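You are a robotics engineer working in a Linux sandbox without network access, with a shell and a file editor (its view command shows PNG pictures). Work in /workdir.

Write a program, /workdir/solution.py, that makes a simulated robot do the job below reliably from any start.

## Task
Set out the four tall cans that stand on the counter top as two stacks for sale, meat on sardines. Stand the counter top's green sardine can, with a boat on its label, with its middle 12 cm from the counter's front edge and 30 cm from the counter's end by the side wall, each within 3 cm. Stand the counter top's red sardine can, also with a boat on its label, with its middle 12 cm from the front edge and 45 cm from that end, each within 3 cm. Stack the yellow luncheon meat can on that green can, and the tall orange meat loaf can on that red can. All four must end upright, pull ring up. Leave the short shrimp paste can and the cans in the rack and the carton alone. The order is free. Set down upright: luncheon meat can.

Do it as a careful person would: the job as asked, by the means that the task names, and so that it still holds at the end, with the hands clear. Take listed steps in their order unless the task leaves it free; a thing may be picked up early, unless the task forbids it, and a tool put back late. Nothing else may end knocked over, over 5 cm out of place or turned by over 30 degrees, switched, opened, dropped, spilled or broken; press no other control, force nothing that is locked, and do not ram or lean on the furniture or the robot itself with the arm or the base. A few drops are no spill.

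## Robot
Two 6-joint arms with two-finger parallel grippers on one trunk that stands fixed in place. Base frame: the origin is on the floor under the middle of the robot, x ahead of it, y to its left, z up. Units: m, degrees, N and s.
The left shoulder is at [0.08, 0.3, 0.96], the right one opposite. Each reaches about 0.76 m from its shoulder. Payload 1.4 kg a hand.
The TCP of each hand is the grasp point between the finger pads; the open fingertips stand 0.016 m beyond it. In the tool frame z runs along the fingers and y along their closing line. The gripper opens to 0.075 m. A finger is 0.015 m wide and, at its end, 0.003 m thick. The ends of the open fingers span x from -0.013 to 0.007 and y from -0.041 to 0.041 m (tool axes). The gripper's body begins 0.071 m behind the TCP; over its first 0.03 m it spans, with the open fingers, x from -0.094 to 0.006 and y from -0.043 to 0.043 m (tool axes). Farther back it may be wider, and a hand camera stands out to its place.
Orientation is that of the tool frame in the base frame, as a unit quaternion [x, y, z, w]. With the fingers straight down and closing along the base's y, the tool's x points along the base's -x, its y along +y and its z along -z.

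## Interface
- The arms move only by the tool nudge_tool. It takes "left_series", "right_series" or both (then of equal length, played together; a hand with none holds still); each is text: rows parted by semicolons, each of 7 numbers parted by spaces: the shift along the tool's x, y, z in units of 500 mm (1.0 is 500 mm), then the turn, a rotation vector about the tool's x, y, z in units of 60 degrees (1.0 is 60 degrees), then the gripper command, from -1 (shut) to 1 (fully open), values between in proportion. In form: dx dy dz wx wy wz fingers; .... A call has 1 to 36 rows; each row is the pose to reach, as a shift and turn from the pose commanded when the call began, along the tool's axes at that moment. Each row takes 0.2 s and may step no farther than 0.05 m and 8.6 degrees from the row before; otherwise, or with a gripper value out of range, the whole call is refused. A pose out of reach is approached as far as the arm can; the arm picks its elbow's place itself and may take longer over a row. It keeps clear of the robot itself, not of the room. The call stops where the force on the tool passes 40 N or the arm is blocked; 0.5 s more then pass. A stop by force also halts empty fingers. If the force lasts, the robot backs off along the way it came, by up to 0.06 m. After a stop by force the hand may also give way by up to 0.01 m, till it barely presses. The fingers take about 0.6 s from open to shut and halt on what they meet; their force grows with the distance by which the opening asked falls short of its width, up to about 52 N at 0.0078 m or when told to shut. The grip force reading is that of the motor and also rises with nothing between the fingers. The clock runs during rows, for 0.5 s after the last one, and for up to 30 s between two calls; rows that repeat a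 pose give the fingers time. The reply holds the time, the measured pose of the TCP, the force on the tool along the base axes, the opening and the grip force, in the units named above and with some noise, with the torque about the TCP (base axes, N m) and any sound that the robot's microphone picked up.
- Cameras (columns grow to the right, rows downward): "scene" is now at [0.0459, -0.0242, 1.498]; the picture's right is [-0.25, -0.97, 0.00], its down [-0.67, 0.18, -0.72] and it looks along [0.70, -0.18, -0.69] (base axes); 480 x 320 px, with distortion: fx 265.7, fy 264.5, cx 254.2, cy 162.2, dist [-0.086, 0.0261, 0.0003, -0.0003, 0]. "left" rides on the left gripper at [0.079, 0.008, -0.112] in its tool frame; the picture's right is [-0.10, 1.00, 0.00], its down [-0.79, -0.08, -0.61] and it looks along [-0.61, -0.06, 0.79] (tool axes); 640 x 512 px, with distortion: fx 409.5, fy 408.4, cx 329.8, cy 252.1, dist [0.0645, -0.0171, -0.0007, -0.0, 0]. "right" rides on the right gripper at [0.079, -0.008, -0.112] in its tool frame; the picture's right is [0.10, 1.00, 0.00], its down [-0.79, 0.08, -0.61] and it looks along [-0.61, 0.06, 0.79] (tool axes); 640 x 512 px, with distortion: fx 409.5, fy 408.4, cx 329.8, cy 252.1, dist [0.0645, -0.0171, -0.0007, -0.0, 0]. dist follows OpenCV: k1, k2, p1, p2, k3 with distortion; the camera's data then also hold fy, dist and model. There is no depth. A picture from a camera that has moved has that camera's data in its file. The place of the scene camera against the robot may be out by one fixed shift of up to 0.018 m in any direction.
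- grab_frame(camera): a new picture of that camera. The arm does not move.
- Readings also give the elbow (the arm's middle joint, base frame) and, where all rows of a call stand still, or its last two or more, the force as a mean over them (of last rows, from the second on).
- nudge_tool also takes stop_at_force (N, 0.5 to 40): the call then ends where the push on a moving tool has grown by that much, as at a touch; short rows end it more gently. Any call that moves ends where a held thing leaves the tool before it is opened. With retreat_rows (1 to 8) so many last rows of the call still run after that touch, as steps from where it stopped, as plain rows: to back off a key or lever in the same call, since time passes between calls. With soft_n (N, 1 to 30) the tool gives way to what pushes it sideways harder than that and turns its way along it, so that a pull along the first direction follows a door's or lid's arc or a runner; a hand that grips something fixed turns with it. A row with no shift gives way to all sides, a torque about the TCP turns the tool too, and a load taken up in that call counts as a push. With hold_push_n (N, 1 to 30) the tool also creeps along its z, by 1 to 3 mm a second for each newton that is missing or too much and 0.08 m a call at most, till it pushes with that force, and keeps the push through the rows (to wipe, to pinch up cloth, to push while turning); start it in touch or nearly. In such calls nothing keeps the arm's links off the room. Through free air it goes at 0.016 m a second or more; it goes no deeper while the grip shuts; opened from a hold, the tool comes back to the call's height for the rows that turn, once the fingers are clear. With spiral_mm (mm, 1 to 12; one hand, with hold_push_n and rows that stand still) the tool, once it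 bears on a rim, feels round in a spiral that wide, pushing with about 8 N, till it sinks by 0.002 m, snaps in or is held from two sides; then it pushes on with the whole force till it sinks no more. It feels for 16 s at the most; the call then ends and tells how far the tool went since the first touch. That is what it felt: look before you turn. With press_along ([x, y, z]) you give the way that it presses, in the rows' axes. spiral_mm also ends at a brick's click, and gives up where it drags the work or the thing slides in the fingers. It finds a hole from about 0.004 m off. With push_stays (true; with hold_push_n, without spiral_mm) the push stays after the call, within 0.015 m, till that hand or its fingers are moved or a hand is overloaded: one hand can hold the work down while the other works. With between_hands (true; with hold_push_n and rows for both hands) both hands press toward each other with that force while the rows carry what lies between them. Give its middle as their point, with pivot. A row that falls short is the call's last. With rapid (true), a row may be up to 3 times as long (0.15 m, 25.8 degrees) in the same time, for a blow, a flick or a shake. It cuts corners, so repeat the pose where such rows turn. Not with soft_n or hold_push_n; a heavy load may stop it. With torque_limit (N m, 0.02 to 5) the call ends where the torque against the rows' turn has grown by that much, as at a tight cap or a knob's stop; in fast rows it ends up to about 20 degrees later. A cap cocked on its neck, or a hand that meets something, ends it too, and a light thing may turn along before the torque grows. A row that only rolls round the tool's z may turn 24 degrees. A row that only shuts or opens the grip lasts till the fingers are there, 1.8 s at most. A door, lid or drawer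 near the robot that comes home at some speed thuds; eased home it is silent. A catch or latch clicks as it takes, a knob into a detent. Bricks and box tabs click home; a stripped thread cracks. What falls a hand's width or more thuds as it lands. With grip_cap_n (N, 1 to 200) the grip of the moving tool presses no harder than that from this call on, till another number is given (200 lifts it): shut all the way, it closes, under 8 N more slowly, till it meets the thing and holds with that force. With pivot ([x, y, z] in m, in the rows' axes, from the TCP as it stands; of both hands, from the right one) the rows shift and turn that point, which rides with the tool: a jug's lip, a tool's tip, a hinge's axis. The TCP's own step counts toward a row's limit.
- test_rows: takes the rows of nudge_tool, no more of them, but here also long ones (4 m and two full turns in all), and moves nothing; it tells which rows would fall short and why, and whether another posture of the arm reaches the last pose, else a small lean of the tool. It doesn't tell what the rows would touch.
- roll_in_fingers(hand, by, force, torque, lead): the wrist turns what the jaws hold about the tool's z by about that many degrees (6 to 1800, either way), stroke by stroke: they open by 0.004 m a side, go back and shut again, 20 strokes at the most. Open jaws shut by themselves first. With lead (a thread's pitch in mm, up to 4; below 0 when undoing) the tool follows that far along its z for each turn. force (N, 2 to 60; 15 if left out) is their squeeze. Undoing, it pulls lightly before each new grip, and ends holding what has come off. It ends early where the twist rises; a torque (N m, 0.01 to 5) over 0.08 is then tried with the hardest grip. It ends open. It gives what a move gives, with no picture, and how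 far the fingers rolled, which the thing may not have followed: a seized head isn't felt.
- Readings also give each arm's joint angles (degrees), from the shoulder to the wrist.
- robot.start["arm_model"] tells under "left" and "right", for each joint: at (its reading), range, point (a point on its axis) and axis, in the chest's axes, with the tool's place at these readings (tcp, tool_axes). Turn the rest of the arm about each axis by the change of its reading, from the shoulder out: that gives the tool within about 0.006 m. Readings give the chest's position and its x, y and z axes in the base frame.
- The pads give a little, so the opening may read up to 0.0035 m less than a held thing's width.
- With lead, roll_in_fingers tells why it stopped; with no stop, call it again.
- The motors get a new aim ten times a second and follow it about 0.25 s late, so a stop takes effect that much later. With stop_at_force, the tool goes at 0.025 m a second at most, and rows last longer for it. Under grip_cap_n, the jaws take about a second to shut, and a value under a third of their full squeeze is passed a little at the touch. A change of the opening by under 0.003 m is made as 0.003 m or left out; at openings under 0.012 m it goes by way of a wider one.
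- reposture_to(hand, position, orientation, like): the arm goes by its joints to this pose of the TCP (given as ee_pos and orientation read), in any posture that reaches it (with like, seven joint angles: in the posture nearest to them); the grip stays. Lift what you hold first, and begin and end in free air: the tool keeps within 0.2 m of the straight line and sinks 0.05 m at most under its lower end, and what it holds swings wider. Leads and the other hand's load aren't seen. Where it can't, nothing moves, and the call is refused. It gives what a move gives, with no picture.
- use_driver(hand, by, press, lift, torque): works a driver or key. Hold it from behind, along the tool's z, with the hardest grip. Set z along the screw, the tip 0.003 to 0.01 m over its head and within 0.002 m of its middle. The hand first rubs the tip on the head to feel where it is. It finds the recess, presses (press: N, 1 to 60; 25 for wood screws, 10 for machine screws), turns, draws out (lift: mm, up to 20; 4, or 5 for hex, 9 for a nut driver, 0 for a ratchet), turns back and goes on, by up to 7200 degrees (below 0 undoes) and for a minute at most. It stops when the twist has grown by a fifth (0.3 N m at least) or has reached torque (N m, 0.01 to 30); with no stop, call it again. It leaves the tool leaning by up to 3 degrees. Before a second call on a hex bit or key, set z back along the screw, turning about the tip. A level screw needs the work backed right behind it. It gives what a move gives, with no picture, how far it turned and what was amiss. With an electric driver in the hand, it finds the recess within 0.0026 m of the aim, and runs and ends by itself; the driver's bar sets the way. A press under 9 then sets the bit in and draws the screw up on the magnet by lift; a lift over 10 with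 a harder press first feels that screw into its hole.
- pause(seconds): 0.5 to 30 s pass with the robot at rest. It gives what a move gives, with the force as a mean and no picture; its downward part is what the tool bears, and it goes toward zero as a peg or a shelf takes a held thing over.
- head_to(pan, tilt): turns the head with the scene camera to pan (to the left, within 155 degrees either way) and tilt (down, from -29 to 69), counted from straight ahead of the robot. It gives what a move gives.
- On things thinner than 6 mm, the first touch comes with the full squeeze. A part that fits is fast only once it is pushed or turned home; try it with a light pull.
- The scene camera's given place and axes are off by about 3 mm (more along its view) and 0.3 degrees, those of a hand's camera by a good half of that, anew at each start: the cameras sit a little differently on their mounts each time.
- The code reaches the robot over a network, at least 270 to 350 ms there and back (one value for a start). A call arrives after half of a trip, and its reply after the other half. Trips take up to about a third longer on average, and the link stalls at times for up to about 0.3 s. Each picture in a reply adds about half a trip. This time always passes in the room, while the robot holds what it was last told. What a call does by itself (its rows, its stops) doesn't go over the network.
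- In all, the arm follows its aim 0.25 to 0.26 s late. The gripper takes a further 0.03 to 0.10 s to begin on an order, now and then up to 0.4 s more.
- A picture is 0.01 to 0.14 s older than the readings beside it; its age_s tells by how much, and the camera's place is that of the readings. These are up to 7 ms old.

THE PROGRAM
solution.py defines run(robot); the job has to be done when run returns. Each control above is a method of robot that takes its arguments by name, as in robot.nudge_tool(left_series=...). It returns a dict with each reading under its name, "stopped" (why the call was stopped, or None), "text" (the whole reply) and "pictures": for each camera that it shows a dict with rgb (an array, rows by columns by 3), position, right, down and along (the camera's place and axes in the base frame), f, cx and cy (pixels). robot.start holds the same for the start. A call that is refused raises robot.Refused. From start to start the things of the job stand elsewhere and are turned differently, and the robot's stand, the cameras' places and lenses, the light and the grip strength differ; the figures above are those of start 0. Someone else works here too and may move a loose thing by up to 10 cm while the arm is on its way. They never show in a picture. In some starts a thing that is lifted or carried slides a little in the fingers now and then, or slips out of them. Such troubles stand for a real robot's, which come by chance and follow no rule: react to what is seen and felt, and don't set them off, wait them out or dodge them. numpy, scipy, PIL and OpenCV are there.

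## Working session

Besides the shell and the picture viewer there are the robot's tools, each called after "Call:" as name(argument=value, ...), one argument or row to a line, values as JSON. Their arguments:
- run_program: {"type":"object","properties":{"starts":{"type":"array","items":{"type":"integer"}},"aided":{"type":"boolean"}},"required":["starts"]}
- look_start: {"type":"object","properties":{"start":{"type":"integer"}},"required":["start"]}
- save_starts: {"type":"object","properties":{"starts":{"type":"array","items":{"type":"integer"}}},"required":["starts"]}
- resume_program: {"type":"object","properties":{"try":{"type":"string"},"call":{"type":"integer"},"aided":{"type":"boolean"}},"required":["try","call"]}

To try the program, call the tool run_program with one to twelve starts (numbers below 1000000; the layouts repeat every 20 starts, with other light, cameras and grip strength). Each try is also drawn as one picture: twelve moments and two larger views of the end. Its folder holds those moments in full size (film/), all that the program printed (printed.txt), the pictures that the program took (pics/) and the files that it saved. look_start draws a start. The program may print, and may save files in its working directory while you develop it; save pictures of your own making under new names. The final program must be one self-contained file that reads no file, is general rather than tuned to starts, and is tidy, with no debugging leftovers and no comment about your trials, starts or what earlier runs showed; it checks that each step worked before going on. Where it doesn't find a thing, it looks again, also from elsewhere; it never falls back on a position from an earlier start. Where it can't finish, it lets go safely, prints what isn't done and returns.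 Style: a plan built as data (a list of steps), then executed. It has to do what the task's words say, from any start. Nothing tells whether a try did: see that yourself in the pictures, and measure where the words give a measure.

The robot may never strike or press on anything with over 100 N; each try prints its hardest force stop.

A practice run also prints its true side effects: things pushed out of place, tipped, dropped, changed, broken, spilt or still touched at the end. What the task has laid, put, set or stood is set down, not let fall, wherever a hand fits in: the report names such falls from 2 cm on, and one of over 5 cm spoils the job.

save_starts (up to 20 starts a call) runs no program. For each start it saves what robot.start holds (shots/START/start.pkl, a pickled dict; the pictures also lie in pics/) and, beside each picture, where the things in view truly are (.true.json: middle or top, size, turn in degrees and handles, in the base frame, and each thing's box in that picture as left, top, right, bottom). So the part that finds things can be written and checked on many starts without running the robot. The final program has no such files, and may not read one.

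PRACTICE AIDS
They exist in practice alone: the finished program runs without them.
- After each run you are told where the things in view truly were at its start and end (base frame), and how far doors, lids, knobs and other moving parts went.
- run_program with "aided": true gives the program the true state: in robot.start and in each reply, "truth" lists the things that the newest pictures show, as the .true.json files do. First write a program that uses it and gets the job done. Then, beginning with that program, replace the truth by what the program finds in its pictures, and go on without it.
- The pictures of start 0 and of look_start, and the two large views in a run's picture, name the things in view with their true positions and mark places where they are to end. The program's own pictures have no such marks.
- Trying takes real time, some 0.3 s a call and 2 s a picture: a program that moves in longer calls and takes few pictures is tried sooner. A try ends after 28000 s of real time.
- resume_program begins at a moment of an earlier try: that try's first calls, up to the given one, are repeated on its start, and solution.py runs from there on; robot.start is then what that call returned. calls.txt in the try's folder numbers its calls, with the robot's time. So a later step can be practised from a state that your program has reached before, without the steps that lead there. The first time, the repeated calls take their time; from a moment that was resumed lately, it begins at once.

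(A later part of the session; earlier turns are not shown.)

```bash
cd /workdir && cat src/d_job.py; cat my/build.sh; cat my/dbg.py; cat my/t_rim.py
```

```text
# ---------------------------------------------------------------- the job

@dataclass
class Stand:
    """Step: stand a can at a measured spot of the counter top."""
    can: str
    from_front: float
    from_end: float
    base = None

    def __str__(self):
        return (f"stand the {NAMES[self.can]} {self.from_front * 100:.0f} cm from the front edge "
                f"and {self.from_end * 100:.0f} cm from the end")

    def goal(self, job):
        return standing(job.counter.point(self.from_front, self.from_end))

    def tolerance(self, job):
        return 0.023 if job.can_on(self.can) else 0.015


@dataclass
class Stack:
    """Step: stack a can on another."""
    can: str
    base: str

    def __str__(self):
        return f"stack the {NAMES[self.can]} on the {NAMES[self.base]}"

    def goal(self, job):
        return standing(job.cans[self.base].centre, level=1)

    def tolerance(self, job):
        return 0.0105


PLAN = [
    Stand("green", from_front=0.12, from_end=0.30),
    Stand("red", from_front=0.12, from_end=0.45),
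    Stack("yellow", base="green"),
    Stack("orange", base="red"),
]

MOST_MOVES, MOST_TRIES = 20, 8      # in all, and for one step
HEAD_POSES = [(-14, 46), (-5, 50), (-22, 52), (3, 44), (-10, 38)]
LOOKOUTS = [(0.30, 30), (0.10, 5)]  # how far out a hand goes to look for a can, and how far it turns inward
LEAST_MATCH = {"green": 0.6, "red": 0.78, "yellow": 0.7, "orange": 0.9}
GRIPS = [(55, 0.007), (45, 0.005), (62, 0.017), (68, 0.025)]    # pitch, height over the can's middle
LOOKS = [0.16, 0.11, 0.07, 0.04]    # how far back along the fingers the hand looks on its way to a can
HOVER = 0.024                       # a can is carried this high over where it stands
CLOSE = 0.006                       # and lined up with the can under it at this height
AMPLE_ROOM, LEAST_ROOM = 0.022, 0.004


def grip_at(pitch, height, depth=0.004):
    """A can in the tool frame, as the fingers take it at that pitch and height."""
    return Pose(np.array([depth, 0, height]), tool_frame(0, pitch)).relative(Can(np.zeros(3), UP))


def holding(grip, can, turn):
    """The pose(s) of a hand that has the can in that grip, turned about the can's axis."""
    def frame(closing, axis):
        return np.stack([np.cross(closing, axis), closing, np.broadcast_to(axis, closing.shape)], axis=-1)

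    left = np.array([0.0, 1, 0])
    turned = Rotation.from_rotvec(np.multiply.outer(turn, can.axis), degrees=True)
    closing = turned.apply(left if can.upright else np.cross(UP, can.axis))
    tool = frame(closing, can.axis) @ frame(left, unit(grip.axis * [1, 0, 1])).T
    return Pose(can.centre - tool @ grip.centre, tool)


class Job:
    def __init__(self, robot):
        self.robot = robot
        readings = dict(robot.start)
        self.hands = [Hand(robot, side, readings) for side in ("left", "right")]
        self.counter = self.scene = None
        self.cans = {}          # where each can was last seen or set down
        self.found = set()      # those that a camera saw in the last survey
        self.rough = set()      # those whose place only a hand's camera has told
        self.carried = None

    # ---- finding things

    def look_at_scene(self):
        self.scene = SceneView(self.robot.grab_frame(camera="scene")["pictures"]["scene"])

    def find_counter(self):
        """Turn the head until two pictures agree on the counter's corner."""
        earlier = []
        for pan, tilt in HEAD_POSES:
            self.robot.head_to(pan=pan, tilt=tilt)
            self.look_at_scene()
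            counter = self.scene.find_counter()
            if counter and any(np.linalg.norm(counter.corner - corner) < 0.015 for corner in earlier):
                self.counter = counter
                return
            earlier += [counter.corner] if counter else []
        raise Trouble("the counter's corner was not found")

    def glance(self, names, least_change=0.0):
        """Note where the scene camera sees these cans now, and tell which of them it sees."""
        self.look_at_scene()
        seen = set()
        for name in names:
            ranked = []
            for can, quality in self.scene.search(self.scene.like(name), self.counter):
                supported = can.foot[2] < COUNTER_Z + HEIGHT / 2 or any(
                    apart(can, standing(self.cans[other].centre, level=1)) < RADIUS for other in self.cans.keys() - {name})
                unmoved = name in self.cans and apart(can, self.cans[name]) < 0.015
                quality += 0.12 * unmoved - 0.05 * (not can.upright)
                if supported and quality > LEAST_MATCH[name]:
                    ranked.append((quality, can))
            if ranked:
                can = max(ranked, key=lambda match: match[0])[1]
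                if name not in self.cans or apart(can, self.cans[name]) >= least_change:
                    self.cans[name] = can
                    self.rough.discard(name)
                seen.add(name)
        return seen

    def find_short_can(self):
        """The shrimp paste can has the colour of the meat loaf can, and is only to be kept clear of."""
        colour = self.scene.like("orange")
        self.scene.paint(colour, self.cans["orange"].centre + lattice(*[[-0.03, 0.03]] * 2, [-0.045, 0.045]), 0)
        can, quality = self.scene.search(colour, self.counter, SHORT_HEIGHT, (-0.024, 0.006))[0]
        if quality > 0.9:
            self.cans["short"] = can

    def missing(self):
        return [name for name in NAMES if name not in self.found]

    def look_with_hand(self, hand, outward, turn):
        self.travel(hand, Pose(np.array([0.30, outward * hand.outward, 1.15]), tool_frame(-turn * hand.outward, 38)))
        view = hand.view()
        for name in self.missing():
            can = view.search(name, self.counter)
            if can:
                self.found.add(name)
                if name not in self.cans or apart(can, self.cans[name]) > 0.035:
                    self.cans[name] = can
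                    self.rough.add(name)
        self.travel(hand, self.park_pose(hand))

    def survey(self):
        """Find the cans; look for a hidden one again, and then with the hands."""
        self.found = self.glance(NAMES)
        if "orange" in self.found:
            self.find_short_can()
        if self.missing():
            self.found |= self.glance(self.missing())
        for outward, turn in LOOKOUTS:
            for hand in self.hands:
                if self.missing():
                    self.look_with_hand(hand, outward, turn)

    def can_on(self, name):
        above = standing(self.cans[name].centre, level=1)
        return next((other for other, can in self.cans.items() if other != name and apart(can, above) < RADIUS), None)

    def holds(self, step):
        if not {step.can, step.base or step.can} <= self.found:
            return False
        can = self.cans[step.can]
        return can.upright and apart(can, step.goal(self)) < step.tolerance(self)

    # ---- planning

    def other(self, hand):
        return self.hands[1 - self.hands.index(hand)]

    def obstacles(self, hand, without=()):
        return [self.counter, self.other(hand).obstacle(),
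                *(can for name, can in self.cans.items() if name not in without)]

    @staticmethod
    def room(hand, poses, obstacles, held=None):
        """The hand's least distance from the obstacles at each pose; -1 out of reach."""
        centres, radii, reached = hand.shape(poses, held)
        gaps = np.min([(thing.distance(centres) - radii).min(-1) for thing in obstacles], axis=0)
        return np.where(reached, gaps, -1)

    def stance(self, hand, grip, can, obstacles):
        """Merit and turn of the best way for a hand to come to a can and leave it; no merit without room."""
        turns = np.arange(-75, 76, 7.5)
        poses = holding(grip, can, turns)
        lane = [poses.back(distance) for distance in (0, 0.02, 0.04, 0.07, 0.11, 0.16)] + [poses.shifted(HOVER * UP)]
        room = self.room(hand, joined(lane), obstacles).reshape(len(lane), -1).min(0)
        stretched = ~hand.solve(poses.shifted(0.03 * heading(turns)))[1]
        merit = np.minimum(room, AMPLE_ROOM) - 0.008 * stretched - 0.00008 * np.abs(turns + 30 * hand.outward)
        merit[room < LEAST_ROOM] = -np.inf
        return merit.max(), turns[np.argmax(merit)]

    def crowded(self, goal, without=()):
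        return any(apart(can, goal) < 2 * RADIUS + 0.015 for name, can in self.cans.items() if name not in without)

    def plan_move(self, name, goal, without=()):
        """The best hand, grip and turn to take a can to the goal, or None."""
        options = []
        for hand in self.hands:
            obstacles = self.obstacles(hand, {name, *without})
            for pitch, height in GRIPS:
                grip = grip_at(pitch, height)
                taking, turn = self.stance(hand, grip, self.cans[name], obstacles)
                leaving, _ = self.stance(hand, grip, goal, obstacles)
                nearness = 0.01 * hand.outward * (self.cans[name].centre[1] + goal.centre[1])
                options.append((taking + leaving + nearness - 0.0003 * abs(pitch - 55), hand, grip, turn))
        merit, *move = max(options, key=lambda option: option[0])
        return move if np.isfinite(merit) and not self.crowded(goal, {name, *without}) else None

    def free_spot(self, near):
        """A bare place on the counter near that point, away from the cans and from where they are to stand."""
        spots = self.counter.point(*lattice(np.arange(0.07, 0.24, 0.02), np.arange(0.12, 0.62, 0.02)).T)
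        taken = [can.centre for can in self.cans.values()] + [step.goal(self).centre for step in PLAN if not step.base]
        space = cdist(spots[:, :2], np.array(taken)[:, :2]).min(-1)
        patches = self.scene.project(spots[:, None] + RADIUS * heading(np.arange(0, 360, 30)))
        merit = (np.minimum(space, 0.13) - 0.1 * np.linalg.norm(spots - near, axis=-1)
                 + 0.05 * self.scene.read(self.scene.bare, patches).mean(-1))
        return standing(spots[np.argmax(merit)])

    def roomiest(self, hand, paths, count):
        """Which of so many joined paths is short and has room to spare; a held can stays low where it can."""
        room = self.room(hand, paths, self.obstacles(hand), hand.held).reshape(count, -1)[:, 1:]
        tcps = paths.tcp.reshape(count, -1, 3)
        toll = (1 + 40 * np.maximum(1 - room / AMPLE_ROOM, 0) ** 2
                + 8 * bool(hand.held) * (tcps[:, 1:, 2] - tcps[..., 2].min()))
        best = np.argmin(toll.mean(-1) * np.linalg.norm(np.diff(tcps, axis=1), axis=-1).sum(-1))
        return best, room[best].min() >= min(0, room[best, 0])

    def travel(self, hand, goal):
        start = hand.pose()
        ends = np.array([start.tcp, goal.tcp])
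        low, high = np.sort(ends[:, 2])
        ways = [[]] + [np.c_[ends[:, :2], [z, z]] for z in (low, high, high + 0.05, high + 0.10, high + 0.15)]
        ways += [np.c_[[ends[:, :2].mean(0) + offset] * 2, ends[:, 2]]
                 for offset in lattice(*[np.linspace(-0.12, 0.12, 7)] * 2)]
        best, clear = self.roomiest(hand, joined([route(start, goal, vias, count=30) for vias in ways]), len(ways))
        if not clear:
            raise Trouble(f"the {hand.side} hand has no clear way")
        hand.follow(route(start, goal, ways[best], step=0.018 if hand.held else 0.028))

    def back_off(self, hand):
        """Leave a can that stands between the fingers, backward or upward."""
        pose = hand.pose()
        ways = [route(pose, end, count=9) for end in (pose.back(0.11), pose.shifted(0.11 * UP))]
        hand.follow(ways[self.roomiest(hand, joined(ways), len(ways))[0]])

    # ---- handling

    def sight(self, hand, name, doubt):
        """Find the can with the hand's camera, and correct the hand's place by it."""
        can = self.cans[name]
        seen = hand.view().locate(name, can, doubt)
        if seen is None:
            del self.cans[name]
            raise Trouble(f"the {hand.side} hand's camera does not see the {NAMES[name]}")
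        if name in self.rough:
            can = self.cans[name] = resting(seen)
        elif apart(seen, can) > 0.016:
            self.glance([name], 0.008)
            if self.cans[name] is not can or apart(seen, can) > 3.5 * doubt:
                raise Trouble(f"the {NAMES[name]} has moved")
        hand.correct(seen, can)

    def check_grip(self, hand):
        """Make sure that the can is between the fingers, and see how it sits there."""
        if not hand.grips:
            raise Trouble(f"the {NAMES[self.carried]} is not in the fingers")
        pose, view = hand.pose(), hand.view()
        seen = view.locate_held(self.carried, pose.carry(hand.held))
        if seen is None:
            raise Trouble(f"the {NAMES[self.carried]} is not seen in the fingers")
        hand.held = pose.relative(seen)
        return view

    def take(self, hand, name, grip, turn):
        def target():
            return holding(grip, self.cans[name], turn)

        self.travel(hand, target().back(LOOKS[0]))
        self.sight(hand, name, 0.016)
        for distance in LOOKS[1:]:
            hand.go(target().back(distance))
            self.sight(hand, name, 0.006)
        hand.settle(target().back(LOOKS[-1]), 0.004)
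        hand.go(target(), step=0.012)
        hand.settle(target(), 0.004)
        if not hand.view().shows(name, self.cans[name]):
            raise Trouble(f"the {NAMES[name]} has moved")
        hand.set_fingers(-1)
        can, self.carried = self.cans.pop(name), name
        hand.held = hand.pose().relative(can)
        self.check_grip(hand)
        hand.shift = hand.proven_shift = hand.shift + can.centre - hand.pose().carry(hand.held).centre
        self.glance(NAMES.keys() - {name}, 0.015)
        lifted = hand.pose().shifted(HOVER * UP)
        hand.go(lifted, step=0.008)
        hand.settle(lifted, 0.006)

    def watching_post(self, watcher, base, hovering, holder_azimuth):
        """A pose from which the free hand's camera sees the stack, well aside of the other hand."""
        stack = self.cans[base].centre
        azimuths = np.arange(-80, 81, 5.0)
        poses = Pose(stack - 0.13 * heading(azimuths) + 0.085 * UP, tool_frame(azimuths, 52))
        centres, radii, _ = self.other(watcher).shape(joined([hovering.back(d) for d in (0, 0.06, 0.12)]))
        holder = Balls(centres.reshape(-1, 3), np.tile(radii, len(centres)))
        room = self.room(watcher, poses, [*self.obstacles(watcher), holder])
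        sight_lines = np.linspace(stack, stack - 0.27 * heading(azimuths), 20)
        clear = np.min([can.distance(sight_lines).min(0) for name, can in self.cans.items() if name != base], axis=0)
        aside = watcher.outward * (holder_azimuth - azimuths)
        merit = np.minimum(room, 0.04) + np.minimum(clear, 0.04) - 0.0003 * np.abs(aside - 70)
        if room.max() < 0.015:
            raise Trouble(f"the {watcher.side} hand has no place to watch from")
< truncated lines 317-338 >
...hts), sum(w @ error for w, (error, _) in zip(weights, findings)))

    def stack(self, hand, base, turn):
        """Line the held can up with the base until it stands rim on rim; a few millimetres off, it would lean."""
        goal, height = standing(self.cans[base].centre, level=1), HOVER
        for attempt in range(9):
            hand.shift = hand.shift + self.misplacement(hand, base)
            off = np.linalg.norm((hand.pose().carry(hand.held).foot - goal.foot)[:2])
            if height == 0 and off < 0.0035 + 0.0004 * attempt:
                return
            height = 0 if height == CLOSE and off < 0.003 + 0.0004 * attempt else CLOSE
            if height:
                hand.settle(holding(hand.held, goal, turn).shifted(height * UP))
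            else:
                hand.lower(holding(hand.held, goal, turn))
        raise Trouble(f"the {NAMES[self.carried]} could not be lined up with the {NAMES[base]}")

    def let_go(self, hand):
        if hand.held:
            self.cans[self.carried] = resting(hand.pose().carry(hand.held))
        hand.release()
        self.back_off(hand)

    def put(self, hand, goal, base=None):
        merit, turn = self.stance(hand, hand.held, goal, self.obstacles(hand))
        if base and apart(goal, standing(self.cans[base].centre, level=1)) > 0.01:
            raise Trouble(f"the {NAMES[base]} has moved")
        if self.crowded(goal) or not np.isfinite(merit):
            raise Trouble("there is no room where the can is to go")
        if base:
            hovering = holding(hand.held, goal, turn).shifted(HOVER * UP)
            self.travel(self.other(hand), self.watching_post(self.other(hand), base, hovering, turn))
        self.check_grip(hand)
        self.travel(hand, holding(hand.held, goal, turn).shifted(HOVER * UP))
        if base:
            self.stack(hand, base, turn)
        else:
            self.check_grip(hand)
            hand.lower(holding(hand.held, goal, turn))
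        self.let_go(hand)

    def move(self, name, goal, base=None):
        """Take a can to the goal; or, if another can hinders that, take that one aside."""
        if not self.cans[name].upright:
            raise Trouble(f"the {NAMES[name]} lies on its side")
        rider = self.can_on(name)
        move = None if rider else self.plan_move(name, goal)
        if move is None:
            others = sorted(NAMES.keys() & self.cans.keys() - {name, base}, key=lambda other: apart(self.cans[other], goal))
            name = rider or next((other for other in others if self.plan_move(name, goal, {other})), None)
            if name is None:
                raise Trouble("no hand gets to the can")
            name = self.can_on(name) or name
            goal, base = self.free_spot(self.cans[name].centre), None
            move = self.plan_move(name, goal)
            if move is None:
                raise Trouble(f"the {NAMES[name]} is in the way")
        hand, grip, turn = move
        self.take(hand, name, grip, turn)
        self.put(hand, goal, base)

    # ---- before and after a move

    @staticmethod
    def park_pose(hand):
        return Pose(np.array([0.30, 0.34 * hand.outward, 1.12]), tool_frame(-5 * hand.outward, 55))

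    def raise_hands(self):
        for hand in self.hands:
            start = hand.pose()
            if start.tcp[2] < 0.98:
                hand.go(start.shifted((1.0 - start.tcp[2]) * UP), step=0.025)
            hand.go(self.park_pose(hand), step=0.02)

    def abandon(self, hand):
        """Set the held can down where it is, or at a free spot if there is no room under it."""
        can = hand.pose().carry(hand.held)
        goal = standing(can.centre)
        if self.crowded(goal) or self.counter.measure(goal.centre)[0] < 0.05:
            goal = self.free_spot(can.centre)
            _, turn = self.stance(hand, hand.held, goal, self.obstacles(hand))
            hand.go(hand.pose().shifted(0.015 * UP))
            self.travel(hand, holding(hand.held, goal, turn).shifted(HOVER * UP))
        hand.lower(hand.pose().shifted(goal.centre - hand.pose().carry(hand.held).centre))

    def park(self, hand):
        """Let go of what the hand still holds, and clear the counter."""
        if hand.grips:
            self.attempt("set the can down again", self.abandon, hand)
        if hand.fingers < 0:
            self.let_go(hand)
        elif any(can.distance(hand.pose().tcp) < 0.04 for can in self.cans.values()):
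            self.back_off(hand)
        if np.linalg.norm(hand.pose().tcp - self.park_pose(hand).tcp) > 0.06:
            self.travel(hand, self.park_pose(hand))
        hand.shift = hand.proven_shift

    def attempt(self, purpose, action, *arguments):
        """Whether the action went through."""
        try:
            action(*arguments)
            return True
        except (Trouble, self.robot.Refused) as trouble:
            print(f"Could not {purpose}: {trouble}.")
            return False

    def withdraw(self):
        """Park both hands; the one that has no can goes first, to make room."""
        for hand in sorted(self.hands, key=lambda hand: hand.fingers < 0):
            any(self.attempt(f"park the {hand.side} hand", self.park, hand) for _ in range(3))

    def execute(self, plan, left):
        """Do the steps until all of them hold; left keeps those that do not."""
        self.raise_hands()
        self.find_counter()
        tried = []
        while True:
            self.attempt("look everywhere", self.survey)
            left[:] = [step for step in plan if not self.holds(step)]
            waiting = [step.can for step in left]
            ready = [step for step in left
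                     if step.can in self.cans and step.base not in waiting and tried.count(step) < MOST_TRIES]
            if not ready or len(tried) == MOST_MOVES:
                return
            step = ready[0]
            tried.append(step)
            self.attempt(step, self.move, step.can, step.goal(self), step.base)
            self.withdraw()


def run(robot):
    job, left = Job(robot), list(PLAN)
    job.attempt("go on", job.execute, PLAN, left)
    for step in left:
        print(f"Not done: {step}.")
    if not left:
        print("Both stacks stand.")
cd /workdir; cat src/[a-z]_*.py > my/sol.py
if [ "$1" = dbg ]; then cat my/sol.py my/dbg.py > solution.py; fi
if [ "$1" = final ]; then cp my/sol.py solution.py; fi


# ---- development wrapper (not part of the final program)
import pickle as _pk, traceback as _tb, copy as _cp
_LOG = []
_run = run
MOST_MOVES = 8
def _pr(*a):
    open('trace.txt', 'a').write(' '.join(map(str, a)) + '\n')
def _mm(v): return np.round(np.asarray(v) * 1000, 1).tolist()
class _Spy:
    def __init__(s, r):
        s.r = r; s.start = r.start; s.Refused = r.Refused; s.true = {}; s.tilt = {}; s.t = 0; s.held = None; s.corner = None
        s.upd(r.start)
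    def upd(s, rep):
        s.t = rep.get('time_s', s.t)
        T = rep.get('truth') or []
        boats = sorted([t for t in T if t['name'].startswith('boat')], key=lambda t: t['centre'][1])
        for t in T:
            n = t['name']
            if n == 'counter top': s.corner = np.array(t['top']) - [0.282, 0.618, 0]
            if n.startswith('boat'):
                if 'green' not in s.true or 'red' not in s.true:
                    if len(boats) < 2: continue
                    k = 'green' if t is boats[0] else 'red'
                else:
                    k = min(('green', 'red'), key=lambda k: np.linalg.norm(s.true[k] - t['centre']))
                    if s.held in ('green', 'red') and np.linalg.norm(s.true[k] - t['centre']) > 0.004: k = s.held
            elif n.startswith('lunch'): k = 'yellow'
            elif n.startswith('meat'): k = 'orange'
            else: continue
            if k in s.true and k != s.held and (np.linalg.norm(s.true[k] - t['centre']) > 0.003 or abs(s.tilt[k] - t['tilt']) > 3):
                _say('   TRUE moved', k, _mm(s.true[k]), '->', _mm(t['centre']), t['tilt'])
            s.true[k] = np.array(t['centre']); s.tilt[k] = t['tilt']
    def __getattr__(s, name):
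        f = getattr(s.r, name)
        def call(**kw):
            rep = f(**kw); s.upd(rep)
            _LOG.append((name, kw, {k: v for k, v in rep.items() if k != 'pictures'}))
            return rep
        return call
_S = [None]
def _say(*a):
    _pr('%.0fs' % (_S[0].t if _S[0] else 0), *a); print('%.0fs' % (_S[0].t if _S[0] else 0), *a)
_fit = HandView.fit
def _fit2(self, name, expected, *a):
    r = _fit(self, name, expected, *a); S = _S[0]
    can, ql, qe = self.last
    _LOG.append(('fit', dict(picture=self.picture, tcp=self.tcp, tool=self.tool, opening=2 * self.half_opening, name=name, expected=(expected.centre, expected.axis), args=a[:3], part=(a[3].span, a[3].ends) if len(a) > 3 else None,
                             body=self.body > 0.5, found=(can.centre, can.axis), q=(ql, qe), true=_cp.deepcopy(S.true), tilt=dict(S.tilt), t=S.t, ok=r is not None), None))
    _pr('  fit', name, 'OK' if r else 'NONE', 'd', _mm(can.centre - expected.centre), 'tilt', np.round(np.degrees(can.axis[:2]), 1).tolist(), 'q %.2f %.2f' % (ql, qe), 'vs true', _mm(can.centre - S.true[name]) if name in S.true else '', S.tilt.get(name))
    return r
HandView.fit = _fit2
_follow = Hand.follow
def _follow2(self, path):
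    p0 = self.pose()
    try: _follow(self, path)
    finally:
        p = self.pose()
        _pr('%.0fs' % _S[0].t, self.side, 'move', _mm(path.tcp[-1] - p0.tcp), 'err', _mm(p.tcp - path.tcp[-1]), np.round(Rotation.from_matrix(p.tool @ path.tool[-1].T).as_rotvec(degrees=True), 1).tolist(), 'shift', _mm(self.shift), 'op', self.opening)
Hand.follow = _follow2
_glance = Job.glance
def _glance2(self, names, least=0.0):
    before = dict(self.cans); seen = _glance(self, names, least); S = _S[0]
    _LOG.append(('scene', dict(names=list(names), least=least, counter=(self.counter.corner, self.counter.inward, self.counter.lengthwise), before={k: (c.centre, c.axis) for k, c in before.items()}, picture=self.scene.picture, true=_cp.deepcopy(S.true), tilt=dict(S.tilt), corner=S.corner, t=S.t), None))
    _pr('GLANCE', least, 'unseen', set(names) - seen, {k: (_mm(self.counter.measure(c.centre)), int(1000 * c.centre[2])) for k, c in self.cans.items() if c is not before.get(k)})
    return seen
Job.glance = _glance2
_take = Job.take
def _take2(self, hand, name, grip, azimuth, *a):
    _pr('TAKE', name, hand.side, 'az', azimuth, 'pitch', round(np.degrees(np.arctan2(-grip.axis[0], -grip.axis[2]))))
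    _take(self, hand, name, grip, azimuth, *a)
Job.take = _take2
_mis = Job.misplacement
def _mis2(self, hand, base):
    e = _mis(self, hand, base); S = _S[0]; c = hand.pose().carry(hand.held); u = self.cans[base]
    if S.true: _pr('  MIS', _mm(e), 'foot off', _mm(c.foot + e - u.top), 'centre off', _mm(c.centre + e - u.top - UP * HEIGHT / 2), 'true', _mm(S.true[self.carried] - S.true[base] - UP * HEIGHT), S.tilt[self.carried])
    else: _pr('  MIS', _mm(e), 'foot off', _mm(c.foot + e - u.top))
    return e
Job.misplacement = _mis2
_att = Job.attempt
def _att2(self, purpose, action, *a):
    def act(*a):
        try: action(*a)
        except Trouble as t: _pr('TROUBLE', purpose, t); raise
    return _att(self, purpose, act, *a)
Job.attempt = _att2
_setf = Hand.set_fingers
def _setf2(self, c):
    S = _S[0]
    if c < 0 and S.true: S.held = min(S.true, key=lambda k: np.linalg.norm(S.true[k] - self.read_pose().tcp))
    b = S.true.get(S.held); bt = S.tilt.get(S.held)
    _setf(self, c)
    if S.held: _pr('FINGERS', c, S.held, _mm(b), bt, '->', _mm(S.true[S.held]), S.tilt[S.held], 'op', self.opening)
    if c > 0: S.held = None
Hand.set_fingers = _setf2
def run(robot):
    S = _S[0] = _Spy(robot)
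    try: _run(S)
    except Exception: print(_tb.format_exc()[-900:])
    finally:
        if S.corner is not None and len(S.true) == 4:
            T = S.true
            print('END t %.0f green' % S.t, _mm((T['green'] - S.corner - [0.12, 0.30, 0])[:2]), 'red', _mm((T['red'] - S.corner - [0.12, 0.45, 0])[:2]), 'y-g', _mm(T['yellow'] - T['green']), 'o-r', _mm(T['orange'] - T['red']), list(S.tilt.values()))
        _pk.dump(_LOG, open('log.pkl', 'wb'))
import sys; sys.path.insert(0,'my')
from fits import *
np.set_printoptions(precision=1,suppress=True,linewidth=180)
def edge_strength(self,tensor,points):
    pixels = self.project(points)
    tu, tv = np.moveaxis(unit(np.gradient(pixels, axis=-2)), -1, 0)
    uu, uv, vv = np.moveaxis(self.read(tensor, pixels), -1, 0)
    crossing = np.sqrt(np.maximum(tv * tv * uu - 2 * tu * tv * uv + tu * tu * vv, 0))
    running = np.sqrt(np.maximum(tu * tu * uu + 2 * tu * tv * uv + tv * tv * vv, 0))
    return (crossing - running) / (crossing + running + 0.2), self.visible(points, pixels)
def rim(v,under):
    along=unit((under.top-v.position)*[1,1,0]); side=np.cross(UP,along); M=np.array([along,side,UP])
    n=16
    arc=heading(np.linspace(75,130,n))*RADIUS+RIM_END*UP
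    wall=heading(np.full(n,79.))*LABEL_RADIUS+np.outer(np.linspace(0.018,0.040,n),UP)
    near=heading(np.linspace(0,70,n))*LABEL_RADIUS+LABEL_END*UP
    local=np.array([c*[1,s,1] for s in (-1,1) for c in (arc,wall,near)])
    def match(p,t):
        pts=v.on_can(under.centre+p@M,UP,local.reshape(-1,3)).reshape(len(p),*local.shape)
        s,vis=edge_strength(v,t,pts)
        s=(s*vis).reshape(len(p),2,-1); vis=vis.reshape(len(p),2,-1)
        return (s.sum(-1)/(vis.sum(-1)+6)).mean(-1), vis.sum(-1).min(-1)
    def score(p,t=v.fine_edges): return match(p,t)[0]-0.008*((p/[0.002,0.005,0.0015])**2).sum(-1)
    T=lattice(np.arange(-0.004,0.0041,0.001),np.arange(-0.012,0.0121,0.0004),np.arange(-0.003,0.0031,0.001))
    S=score(T); p,q=climb(score,T[np.argmax(S)],(0.0005,0.0002,0.0005),2)
    far=np.abs(T[:,1]-p[1])>0.0025
    return Can(under.centre+p@M,UP),p,match(p[None],v.fine_edges),q-S[far].max(),M
ims=[]
for run in sys.argv[1:]:
    F=load(run)
    for i,f in enumerate(F):
        if f['part'] and f['part'][1]==(1,):
            v=view(f); held=Can(*F[i-1]['found']); under=Can(*f['expected'])
            w0,w1=F[i+1],F[i+2]
            # vertical and the watcher's side direction from the watcher
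            e=np.array(w1['found'][0])-w1['expected'][0]; sg=unit(w1['found'][0]-w1['picture']['position']); e=e-sg*(e@sg)
            can,p,(q,n),margin,M=rim(v,Can(under.centre-e,UP))
            true=f['true'][F[i-1]['name']]-f['true'][f['name']]-UP*HEIGHT
            if true[2]>0.012: continue
            est=held.centre-can.centre-UP*HEIGHT
            print(run[9:],i,f['name'],'q %.2f n %d margin %.2f'%(q[0],n[0],margin),'p',p*1000,'est-true (depth,side,up)',M@(est-true)*1000,'before',M@(held.centre-under.centre+e-UP*HEIGHT-true)*1000,'tilt',f['tilt'][F[i-1]['name']])
            v.body[:]=0; t=tile(v,[(can,(255,0,255))],'',size=400,half=200); t=t[200:370].copy(); cv2.putText(t,'%s %d %.2f'%(run[9:],i,q[0]),(3,14),0,0.5,(255,255,255),1); ims.append(t)
sheet(ims,4)
```

```bash
cd /workdir && sed -n 312,342p src/d_job.py; cat my/fits.py; ls runs
```

```text
        clear = np.min([can.distance(sight_lines).min(0) for name, can in self.cans.items() if name != base], axis=0)
        aside = watcher.outward * (holder_azimuth - azimuths)
        merit = np.minimum(room, 0.04) + np.minimum(clear, 0.04) - 0.0003 * np.abs(aside - 70)
        if room.max() < 0.015:
            raise Trouble(f"the {watcher.side} hand has no place to watch from")
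        return poses[np.argmax(np.where(room < 0.015, -np.inf, merit))]

    def misplacement(self, hand, base):
        """How far the held can is from where the hand takes it to be, judged against the can under it."""
        own, under, findings = self.check_grip(hand), self.cans[base], []
        believed = hand.pose().carry(hand.held)
        own.hide(believed)
        seen = own.locate(base, under, 0.005, TOP, swing=1.5)
        if seen:
            findings.append((under.top - seen.top, unit(seen.top - own.position)))
        view = self.other(hand).view()
        seen_under = view.locate(base, under, 0.016)
        if seen_under:
            lean = Rotation.from_rotvec(np.cross(under.axis, seen_under.axis))
            expected = Can(seen_under.top + lean.apply(believed.centre - under.top), lean.apply(believed.axis))
            seen = view.locate(self.carried, expected, 0.005, FOOT, swing=2)
            if seen:
                findings.append((seen.foot - expected.foot, unit(seen.foot - view.position)))
        if not findings:
            raise Trouble(f"the {NAMES[self.carried]} is not seen over the {NAMES[base]}")
        weights = [np.eye(3) - 0.95 * np.outer(sight, sight) for _, sight in findings]
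        return np.linalg.solve(0.03 * np.eye(3) + sum(weights), sum(w @ error for w, (error, _) in zip(weights, findings)))

    def stack(self, hand, base, turn):
        """Line the held can up with the base until it stands rim on rim; a few millimetres off, it would lean."""
        goal, height = standing(self.cans[base].centre, level=1), HOVER
import sys,glob,time; sys.path.insert(0,'my')
from sol import *
from t_hand import outline
import pickle
def load(run):
    return [e[1] for e in pickle.load(open(f'runs/{run}/log.pkl','rb')) if e[0]=='fit']
def view(f):
    v=HandView(f['picture'],f['tcp'],f['tool'],f['opening']); v.body=f['body'].astype(np.float32); return v
def tile(v,cans,text,size=330,half=None):
    c=np.clip(v.project(cans[0][0].centre),(half or 0)*0.8,None); half=half or max(70,0.075*v.picture['f']/np.linalg.norm(cans[0][0].centre-v.position))
    S=3; im=cv2.resize(v.picture['rgb'][:,:,::-1],None,fx=S,fy=S,interpolation=cv2.INTER_CUBIC)
    m=cv2.resize(v.body,None,fx=S,fy=S)>0.5; im[m]=im[m]//2+np.uint8([70,0,0])
    for can,col in cans: outline(im,v,can,col,S)
    k=size/(2*half*S); M=np.array([[-k,0,size/2+k*c[0]*S],[0,-k,size/2+k*c[1]*S]])
    im=cv2.warpAffine(cv2.GaussianBlur(im,(0,0),max(0.3/k,0.1)),M,(size,size)); cv2.putText(im,text,(3,14),0,0.42,(255,255,255),1); return im
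def sheet(ims,n=6):
    while len(ims)%n: ims.append(ims[0]*0)
    cv2.imwrite('my/a.png',np.vstack([np.hstack(ims[i:i+n]) for i in range(0,len(ims),n)]))
if __name__=='__main__':
    F=load(sys.argv[1]); ims=[]
    for i in map(int,sys.argv[2:]):
        f=F[i]; v=view(f); ims.append(tile(v,[(Can(*f['found']),(255,0,255)),(Can(*f['expected']),(0,255,255))],'%d %s %.2f %.2f'%(i,f['name'],*f['q'])))
    sheet(ims)
002_start1
003_start1
004_start4
005_start0
005_start10
005_start2
005_start3
005_start5
005_start7
005_start8
005_start9
006_start0
006_start1
006_start4
006_start6
007_start0
007_start1
007_start4
007_start6
008_start0
008_start1
008_start4
008_start6
```

```bash
cd /workdir && grep -v "^  fit" runs/008_start0/trace.txt | cut -c1-190 | head -95
```

```text
2s left move [0.0, 0.0, 114.9] err [0.7, -0.3, 0.0] [0.0, -0.0, -0.1] shift [0.0, 0.0, 0.0] op 0.075
6s left move [-6.8, 42.3, 120.0] err [-0.2, -0.5, 0.3] [0.4, -0.3, 0.0] shift [0.0, 0.0, 0.0] op 0.075
8s right move [0.0, 0.0, 115.6] err [-1.6, -0.9, 1.9] [0.0, 0.2, -0.0] shift [0.0, 0.0, 0.0] op 0.075
11s right move [-5.2, -36.8, 118.1] err [2.1, 0.7, -1.1] [-0.2, -0.3, 0.2] shift [0.0, 0.0, 0.0] op 0.075
GLANCE 0.0 unseen set() {'green': ([213.8, 200.8], 963), 'red': ([238.5, 527.3], 963), 'yellow': ([254.5, 315.4], 963), 'orange': ([228.6, 448.4], 963)}
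TAKE green right az 30.0 pitch 55
20s right move [196.1, 101.4, -74.7] err [-0.0, -1.3, -0.8] [0.4, 0.2, -0.2] shift [0.0, 0.0, 0.0] op 0.075
24s right move [26.1, 28.7, -19.0] err [-1.0, 0.9, 0.7] [0.0, 0.2, 0.3] shift [12.8, -5.0, -3.2] op 0.075
27s right move [31.1, 16.5, -18.1] err [0.0, 0.3, -0.4] [-0.3, -0.4, -0.4] shift [13.9, -4.4, -4.1] op 0.075
30s right move [26.2, 15.1, -12.1] err [0.9, 2.2, 0.1] [-0.0, 0.1, 0.4] shift [11.1, -6.3, -5.4] op 0.075
33s right move [-4.3, -3.8, -1.7] err [-0.1, -1.7, -7.1] [-0.0, 0.7, -0.2] shift [14.5, -4.6, -3.8] op 0.075
34s right move [0.1, 1.7, 7.1] err [-0.1, 0.4, 0.8] [-0.1, 0.3, 0.1] shift [14.5, -4.6, -3.8] op 0.075
36s right move [31.3, 17.6, -19.1] err [-1.0, -2.2, 7.1] [-0.1, -1.1, -0.1] shift [14.5, -4.6, -3.8] op 0.075
37s right move [1.0, 2.2, -7.1] err [-0.3, 1.3, 0.5] [0.4, 0.1, 0.1] shift [14.5, -4.6, -3.8] op 0.075
FINGERS -1 green [601.0, -169.0, 964.0] 0 -> [600.0, -168.0, 964.0] 0 op 0.0517
GLANCE 0.015 unseen set() {}
46s right move [0.0, 0.0, 24.0] err [0.8, 0.6, -6.7] [0.0, 0.2, -0.1] shift [16.6, -5.0, -4.7] op 0.0517
47s right move [-0.8, -0.6, 6.7] err [1.1, -1.0, -0.1] [-0.2, -0.1, 0.1] shift [16.6, -5.0, -4.7] op 0.0517
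52s right move [-95.4, 100.3, -0.1] err [-0.9, 0.1, 3.9] [-0.0, -0.4, 0.2] shift [16.6, -5.0, -4.7] op 0.0517
56s right move [1.3, -0.3, -15.5] err [2.0, 0.6, 6.8] [0.5, -0.9, -0.2] shift [16.6, -5.0, -4.7] op 0.0517
58s right move [-2.0, -0.6, -10.8] err [-2.5, -0.2, -5.0] [-0.2, 0.7, 0.3] shift [16.6, -5.0, -4.7] op 0.0517
59s right move [2.5, 0.2, 1.0] err [-0.5, -1.4, -0.2] [-0.3, 0.2, -0.2] shift [16.6, -5.0, -4.7] op 0.0517
60s right move [0.5, 1.4, -3.8] err [0.3, 2.4, 1.9] [0.4, -0.4, 0.3] shift [16.6, -5.0, -4.7] op 0.0517
61s right move [-0.3, -2.4, -5.9] err [2.4, 0.8, 5.6] [0.5, -0.9, -0.2] shift [16.6, -5.0, -4.7] op 0.0517
FINGERS 1 green [508.0, -67.0, 964.0] 1 -> [509.0, -67.0, 964.0] 0 op 0.0746
66s right move [-86.5, -49.2, 49.4] err [2.0, 0.8, 2.4] [0.5, -1.0, 0.2] shift [16.6, -5.0, -4.7] op 0.0746
70s right move [-149.4, -226.2, 95.8] err [-0.4, -1.5, 3.8] [0.0, -0.5, -0.4] shift [16.6, -5.0, -4.7] op 0.0746
GLANCE 0.0 unseen set() {'red': ([238.5, 527.3], 963), 'yellow': ([255.3, 315.4], 963), 'orange': ([228.6, 448.4], 963), 'green': ([121.9, 305.1], 963)}
TAKE red left az -52.5 pitch 55
74s left move [257.9, -70.1, -75.0] err [-1.9, 3.5, 1.3] [-0.3, -0.1, 0.2] shift [0.0, 0.0, 0.0] op 0.075
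GLANCE 0.008 unseen set() {}
79s left move [7.5, -45.1, -30.1] err [1.1, -0.0, -2.6] [0.2, 0.5, -0.3] shift [21.8, 5.9, 5.8] op 0.075
82s left move [20.8, -28.6, -12.1] err [-0.3, -0.5, 3.5] [0.1, -0.3, 0.4] shift [21.8, 6.0, 2.2] op 0.075
85s left move [15.9, -21.7, -16.5] err [-0.3, -2.1, -0.6] [-0.0, -0.2, -0.0] shift [22.7, 6.8, 1.4] op 0.075
89s left move [22.6, -27.6, -17.2] err [0.8, 0.2, 1.3] [0.2, -0.1, -0.2] shift [22.3, 7.9, 0.9] op 0.075
FINGERS -1 red [623.0, 152.0, 964.0] 0 -> [625.0, 153.0, 964.0] 0 op 0.0528
GLANCE 0.015 unseen set() {}
97s left move [0.0, 0.0, 24.0] err [-0.3, 0.5, -0.1] [0.0, 0.2, 0.1] shift [20.9, 8.0, -0.4] op 0.0527
102s left move [-117.2, -76.2, 0.8] err [7.6, -1.4, 8.8] [-0.7, -2.2, -0.1] shift [20.9, 8.0, -0.4] op 0.0527
107s left move [-8.4, 0.8, -4.0] err [0.1, 0.1, 4.4] [-0.8, -0.6, 0.0] shift [20.9, 8.0, -0.4] op 0.0527
108s left move [-0.1, -0.1, -8.4] err [-0.1, -0.8, 8.0] [-0.3, -0.9, 0.0] shift [20.9, 8.0, -0.4] op 0.0527
FINGERS 1 red [507.0, 76.0, 966.0] 5 -> [504.0, 80.0, 964.0] 0 op 0.0746
113s left move [0.0, 0.0, 110.0] err [0.5, -1.2, -4.2] [0.7, 0.9, -0.1] shift [20.9, 8.0, -0.4] op 0.0746
116s left move [-227.5, 262.8, 12.3] err [-1.3, 0.1, -1.9] [-0.4, 0.3, 0.2] shift [20.9, 8.0, -0.4] op 0.0746
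GLANCE 0.0 unseen set() {'yellow': ([255.3, 315.4], 963), 'orange': ([228.6, 448.0], 963), 'green': ([121.9, 305.1], 963), 'red': ([115.5, 454.5], 963)}
TAKE yellow right az 37.5 pitch 55
121s right move [250.4, 203.0, -81.3] err [-1.3, 2.7, -2.8] [0.4, -0.0, -0.1] shift [16.6, -5.0, -4.7] op 0.0746
125s right move [35.6, 23.7, -18.7] err [2.1, -0.5, -0.9] [-0.2, 0.1, 0.1] shift [18.0, -4.0, -6.1] op 0.0746
128s right move [25.9, 21.1, -17.5] err [-1.9, -0.4, 0.1] [-0.0, 0.1, -0.3] shift [18.5, -2.7, -6.0] op 0.0746
131s right move [23.4, 17.5, -13.5] err [0.6, 0.9, 2.1] [0.0, -0.4, 0.2] shift [18.4, -3.4, -6.4] op 0.0746
134s right move [27.3, 19.8, -20.2] err [2.1, 0.4, 1.3] [0.4, -0.1, -0.0] shift [19.0, -2.2, -6.6] op 0.0746
FINGERS -1 yellow [640.0, -57.0, 964.0] 0 -> [640.0, -57.0, 964.0] 0 op 0.0518
GLANCE 0.015 unseen set() {}
143s right move [0.0, 0.0, 24.0] err [-3.4, -0.6, -3.9] [-0.2, 0.5, 0.1] shift [18.9, -2.0, -6.1] op 0.0518
147s left move [144.9, -303.8, -68.7] err [1.1, -1.8, 0.7] [-0.0, -0.4, 0.1] shift [20.9, 8.0, -0.4] op 0.0746
154s right move [-129.1, -10.7, 91.0] err [4.0, 1.0, -3.4] [-0.3, 0.3, -0.1] shift [18.9, -2.0, -6.1] op 0.0518
  MIS [-1.8, -2.1, -0.5] foot off [2.4, -1.6, 20.2] centre off [2.4, -1.1, 20.2] true [1.0, 2.0, 19.5] 2
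161s right move [-2.4, 1.1, -14.2] err [0.7, 0.1, -1.7] [-0.2, 0.2, -0.1] shift [17.0, -4.1, -6.6] op 0.0518
  MIS [-1.0, 0.1, 0.1] foot off [-0.5, -0.0, 4.2] centre off [-0.8, 0.2, 4.2] true [-1.0, 3.0, 3.5] 2
168s right move [0.9, -0.2, -4.0] err [-0.4, -0.1, 1.0] [0.2, -0.3, 0.2] shift [16.0, -4.0, -6.5] op 0.0518
170s right move [0.4, 0.1, -5.0] err [0.4, 1.1, 4.4] [0.5, -0.5, -0.2] shift [16.0, -4.0, -6.5] op 0.0518
171s right move [-0.4, -1.1, -8.4] err [2.9, 1.7, 7.5] [0.8, -1.2, 0.0] shift [16.0, -4.0, -6.5] op 0.0518
  MIS [0.9, 0.6, -0.3] foot off [5.4, 2.7, -0.5] centre off [4.3, 2.5, -0.5] true [3.0, 6.0, -0.5] 1
178s right move [-4.1, -2.3, 6.3] err [-3.6, -1.8, -5.6] [-0.8, 0.8, -0.1] shift [16.9, -3.4, -6.9] op 0.0518
180s right move [3.6, 1.8, 5.6] err [-1.1, -0.7, -0.8] [-0.1, 0.3, 0.1] shift [16.9, -3.4, -6.9] op 0.0518
  MIS [0.3, 1.2, 0.8] foot off [-0.6, 0.1, 6.0] centre off [-0.5, 0.4, 6.0] true [-1.0, 4.0, 5.5] 2
187s right move [0.4, -0.4, -4.0] err [1.0, -0.8, 0.0] [-0.1, 0.2, -0.0] shift [17.2, -2.2, -6.0] op 0.0518
188s right move [-1.0, 0.8, -4.0] err [-0.4, 1.4, 3.7] [0.3, -0.4, 0.1] shift [17.2, -2.2, -6.0] op 0.0518
190s right move [0.4, -1.4, -7.7] err [3.7, 1.5, 7.1] [0.8, -1.5, -0.3] shift [17.2, -2.2, -6.0] op 0.0518
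  MIS [0.7, -0.4, -0.6] foot off [5.4, 1.1, -0.2] centre off [4.6, 1.2, -0.2] true [3.0, 4.0, -0.5] 1
197s right move [-4.5, -1.1, 6.1] err [-2.9, -0.9, -5.6] [-0.5, 1.0, 0.3] shift [17.9, -2.6, -6.7] op 0.0518
198s right move [2.9, 0.9, 5.6] err [-1.8, -1.5, -4.1] [-0.5, 0.6, -0.2] shift [17.9, -2.6, -6.7] op 0.0518
199s right move [1.8, 1.5, 4.1] err [-1.3, -0.1, -2.5] [0.0, 0.5, 0.1] shift [17.9, -2.6, -6.7] op 0.0518
200s right move [1.3, 0.1, 2.5] err [0.3, 0.4, 1.4] [0.1, -0.2, 0.2] shift [17.9, -2.6, -6.7] op 0.0518
  MIS [1.4, 0.2, -0.3] foot off [2.4, 0.6, 7.3] centre off [1.8, 0.8, 7.3] true [0.0, 3.0, 7.5] 1
208s right move [-1.7, -0.7, -4.0] err [1.2, 0.0, 1.6] [0.1, -0.3, -0.4] shift [19.3, -2.4, -7.0] op 0.0518
209s right move [-1.2, -0.0, -5.6] err [0.9, 0.7, 0.8] [0.2, -0.1, 0.3] shift [19.3, -2.4, -7.0] op 0.0518
210s right move [-0.9, -0.7, -4.8] err [1.5, 1.6, 4.6] [0.1, -0.4, -0.2] shift [19.3, -2.4, -7.0] op 0.0518
211s right move [-1.5, -1.6, -8.6] err [1.6, -0.5, 8.3] [0.9, -1.6, 0.1] shift [19.3, -2.4, -7.0] op 0.0518
  MIS [-0.3, 0.6, 0.3] foot off [2.6, 1.0, 0.1] centre off [1.1, 0.4, 0.0] true [0.0, 4.0, 0.5] 1
FINGERS 1 yellow [507.0, -64.0, 1052.0] 1 -> [507.0, -64.0, 1051.0] 0 op 0.0748
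222s right move [-86.2, -49.9, 49.3] err [1.6, -0.0, -3.9] [-0.1, 0.2, 0.3] shift [19.0, -1.8, -6.7] op 0.0748
226s left move [-146.9, 309.2, 68.3] err [-2.4, 4.0, -0.1] [0.5, 0.4, 0.1] shift [20.9, 8.0, -0.4] op 0.0746
229s right move [-149.7, -230.1, 13.3] err [-3.8, 1.8, 4.0] [-0.1, -0.2, -0.4] shift [19.0, -1.8, -6.7] op 0.0748
GLANCE 0.0 unseen set() {'orange': ([229.4, 447.6], 963), 'green': ([118.5, 304.0], 963), 'red': ([115.9, 454.5], 963), 'yellow': ([120.4, 308.1], 1051)}
TAKE orange left az -67.5 pitch 55
235s left move [282.9, -135.8, -76.0] err [-0.9, 1.4, 0.4] [-0.1, 0.0, -0.0] shift [20.9, 8.0, -0.4] op 0.0746
239s left move [16.6, -39.8, -29.2] err [3.4, -1.3, -2.6] [-0.0, 0.3, -0.1] shift [22.5, 4.9, 5.5] op 0.0746
242s left move [10.4, -32.9, -11.9] err [-2.6, -0.3, -3.1] [0.0, 0.5, 0.2] shift [22.4, 5.9, 1.7] op 0.0746
245s left move [12.9, -25.3, -9.9] err [2.9, -1.6, 13.4] [-0.5, -1.8, -0.1] shift [22.4, 6.5, 0.9] op 0.0746
248s left move [-3.6, 0.4, -12.8] err [-5.3, 1.9, -11.7] [0.7, 2.3, -0.0] shift [23.2, 7.7, 0.3] op 0.0746
250s left move [19.1, -35.1, -6.7] err [3.1, -1.6, 11.7] [-0.3, -2.2, -0.1] shift [23.2, 7.7, 0.3] op 0.0746
251s left move [-3.1, 1.6, -11.7] err [-1.5, 2.0, 2.1] [-0.0, 0.4, 0.1] shift [23.2, 7.7, 0.3] op 0.0746
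FINGERS -1 orange [614.0, 74.0, 964.0] 0 -> [611.0, 73.0, 964.0] 0 op 0.0528
GLANCE 0.015 unseen set() {}
```

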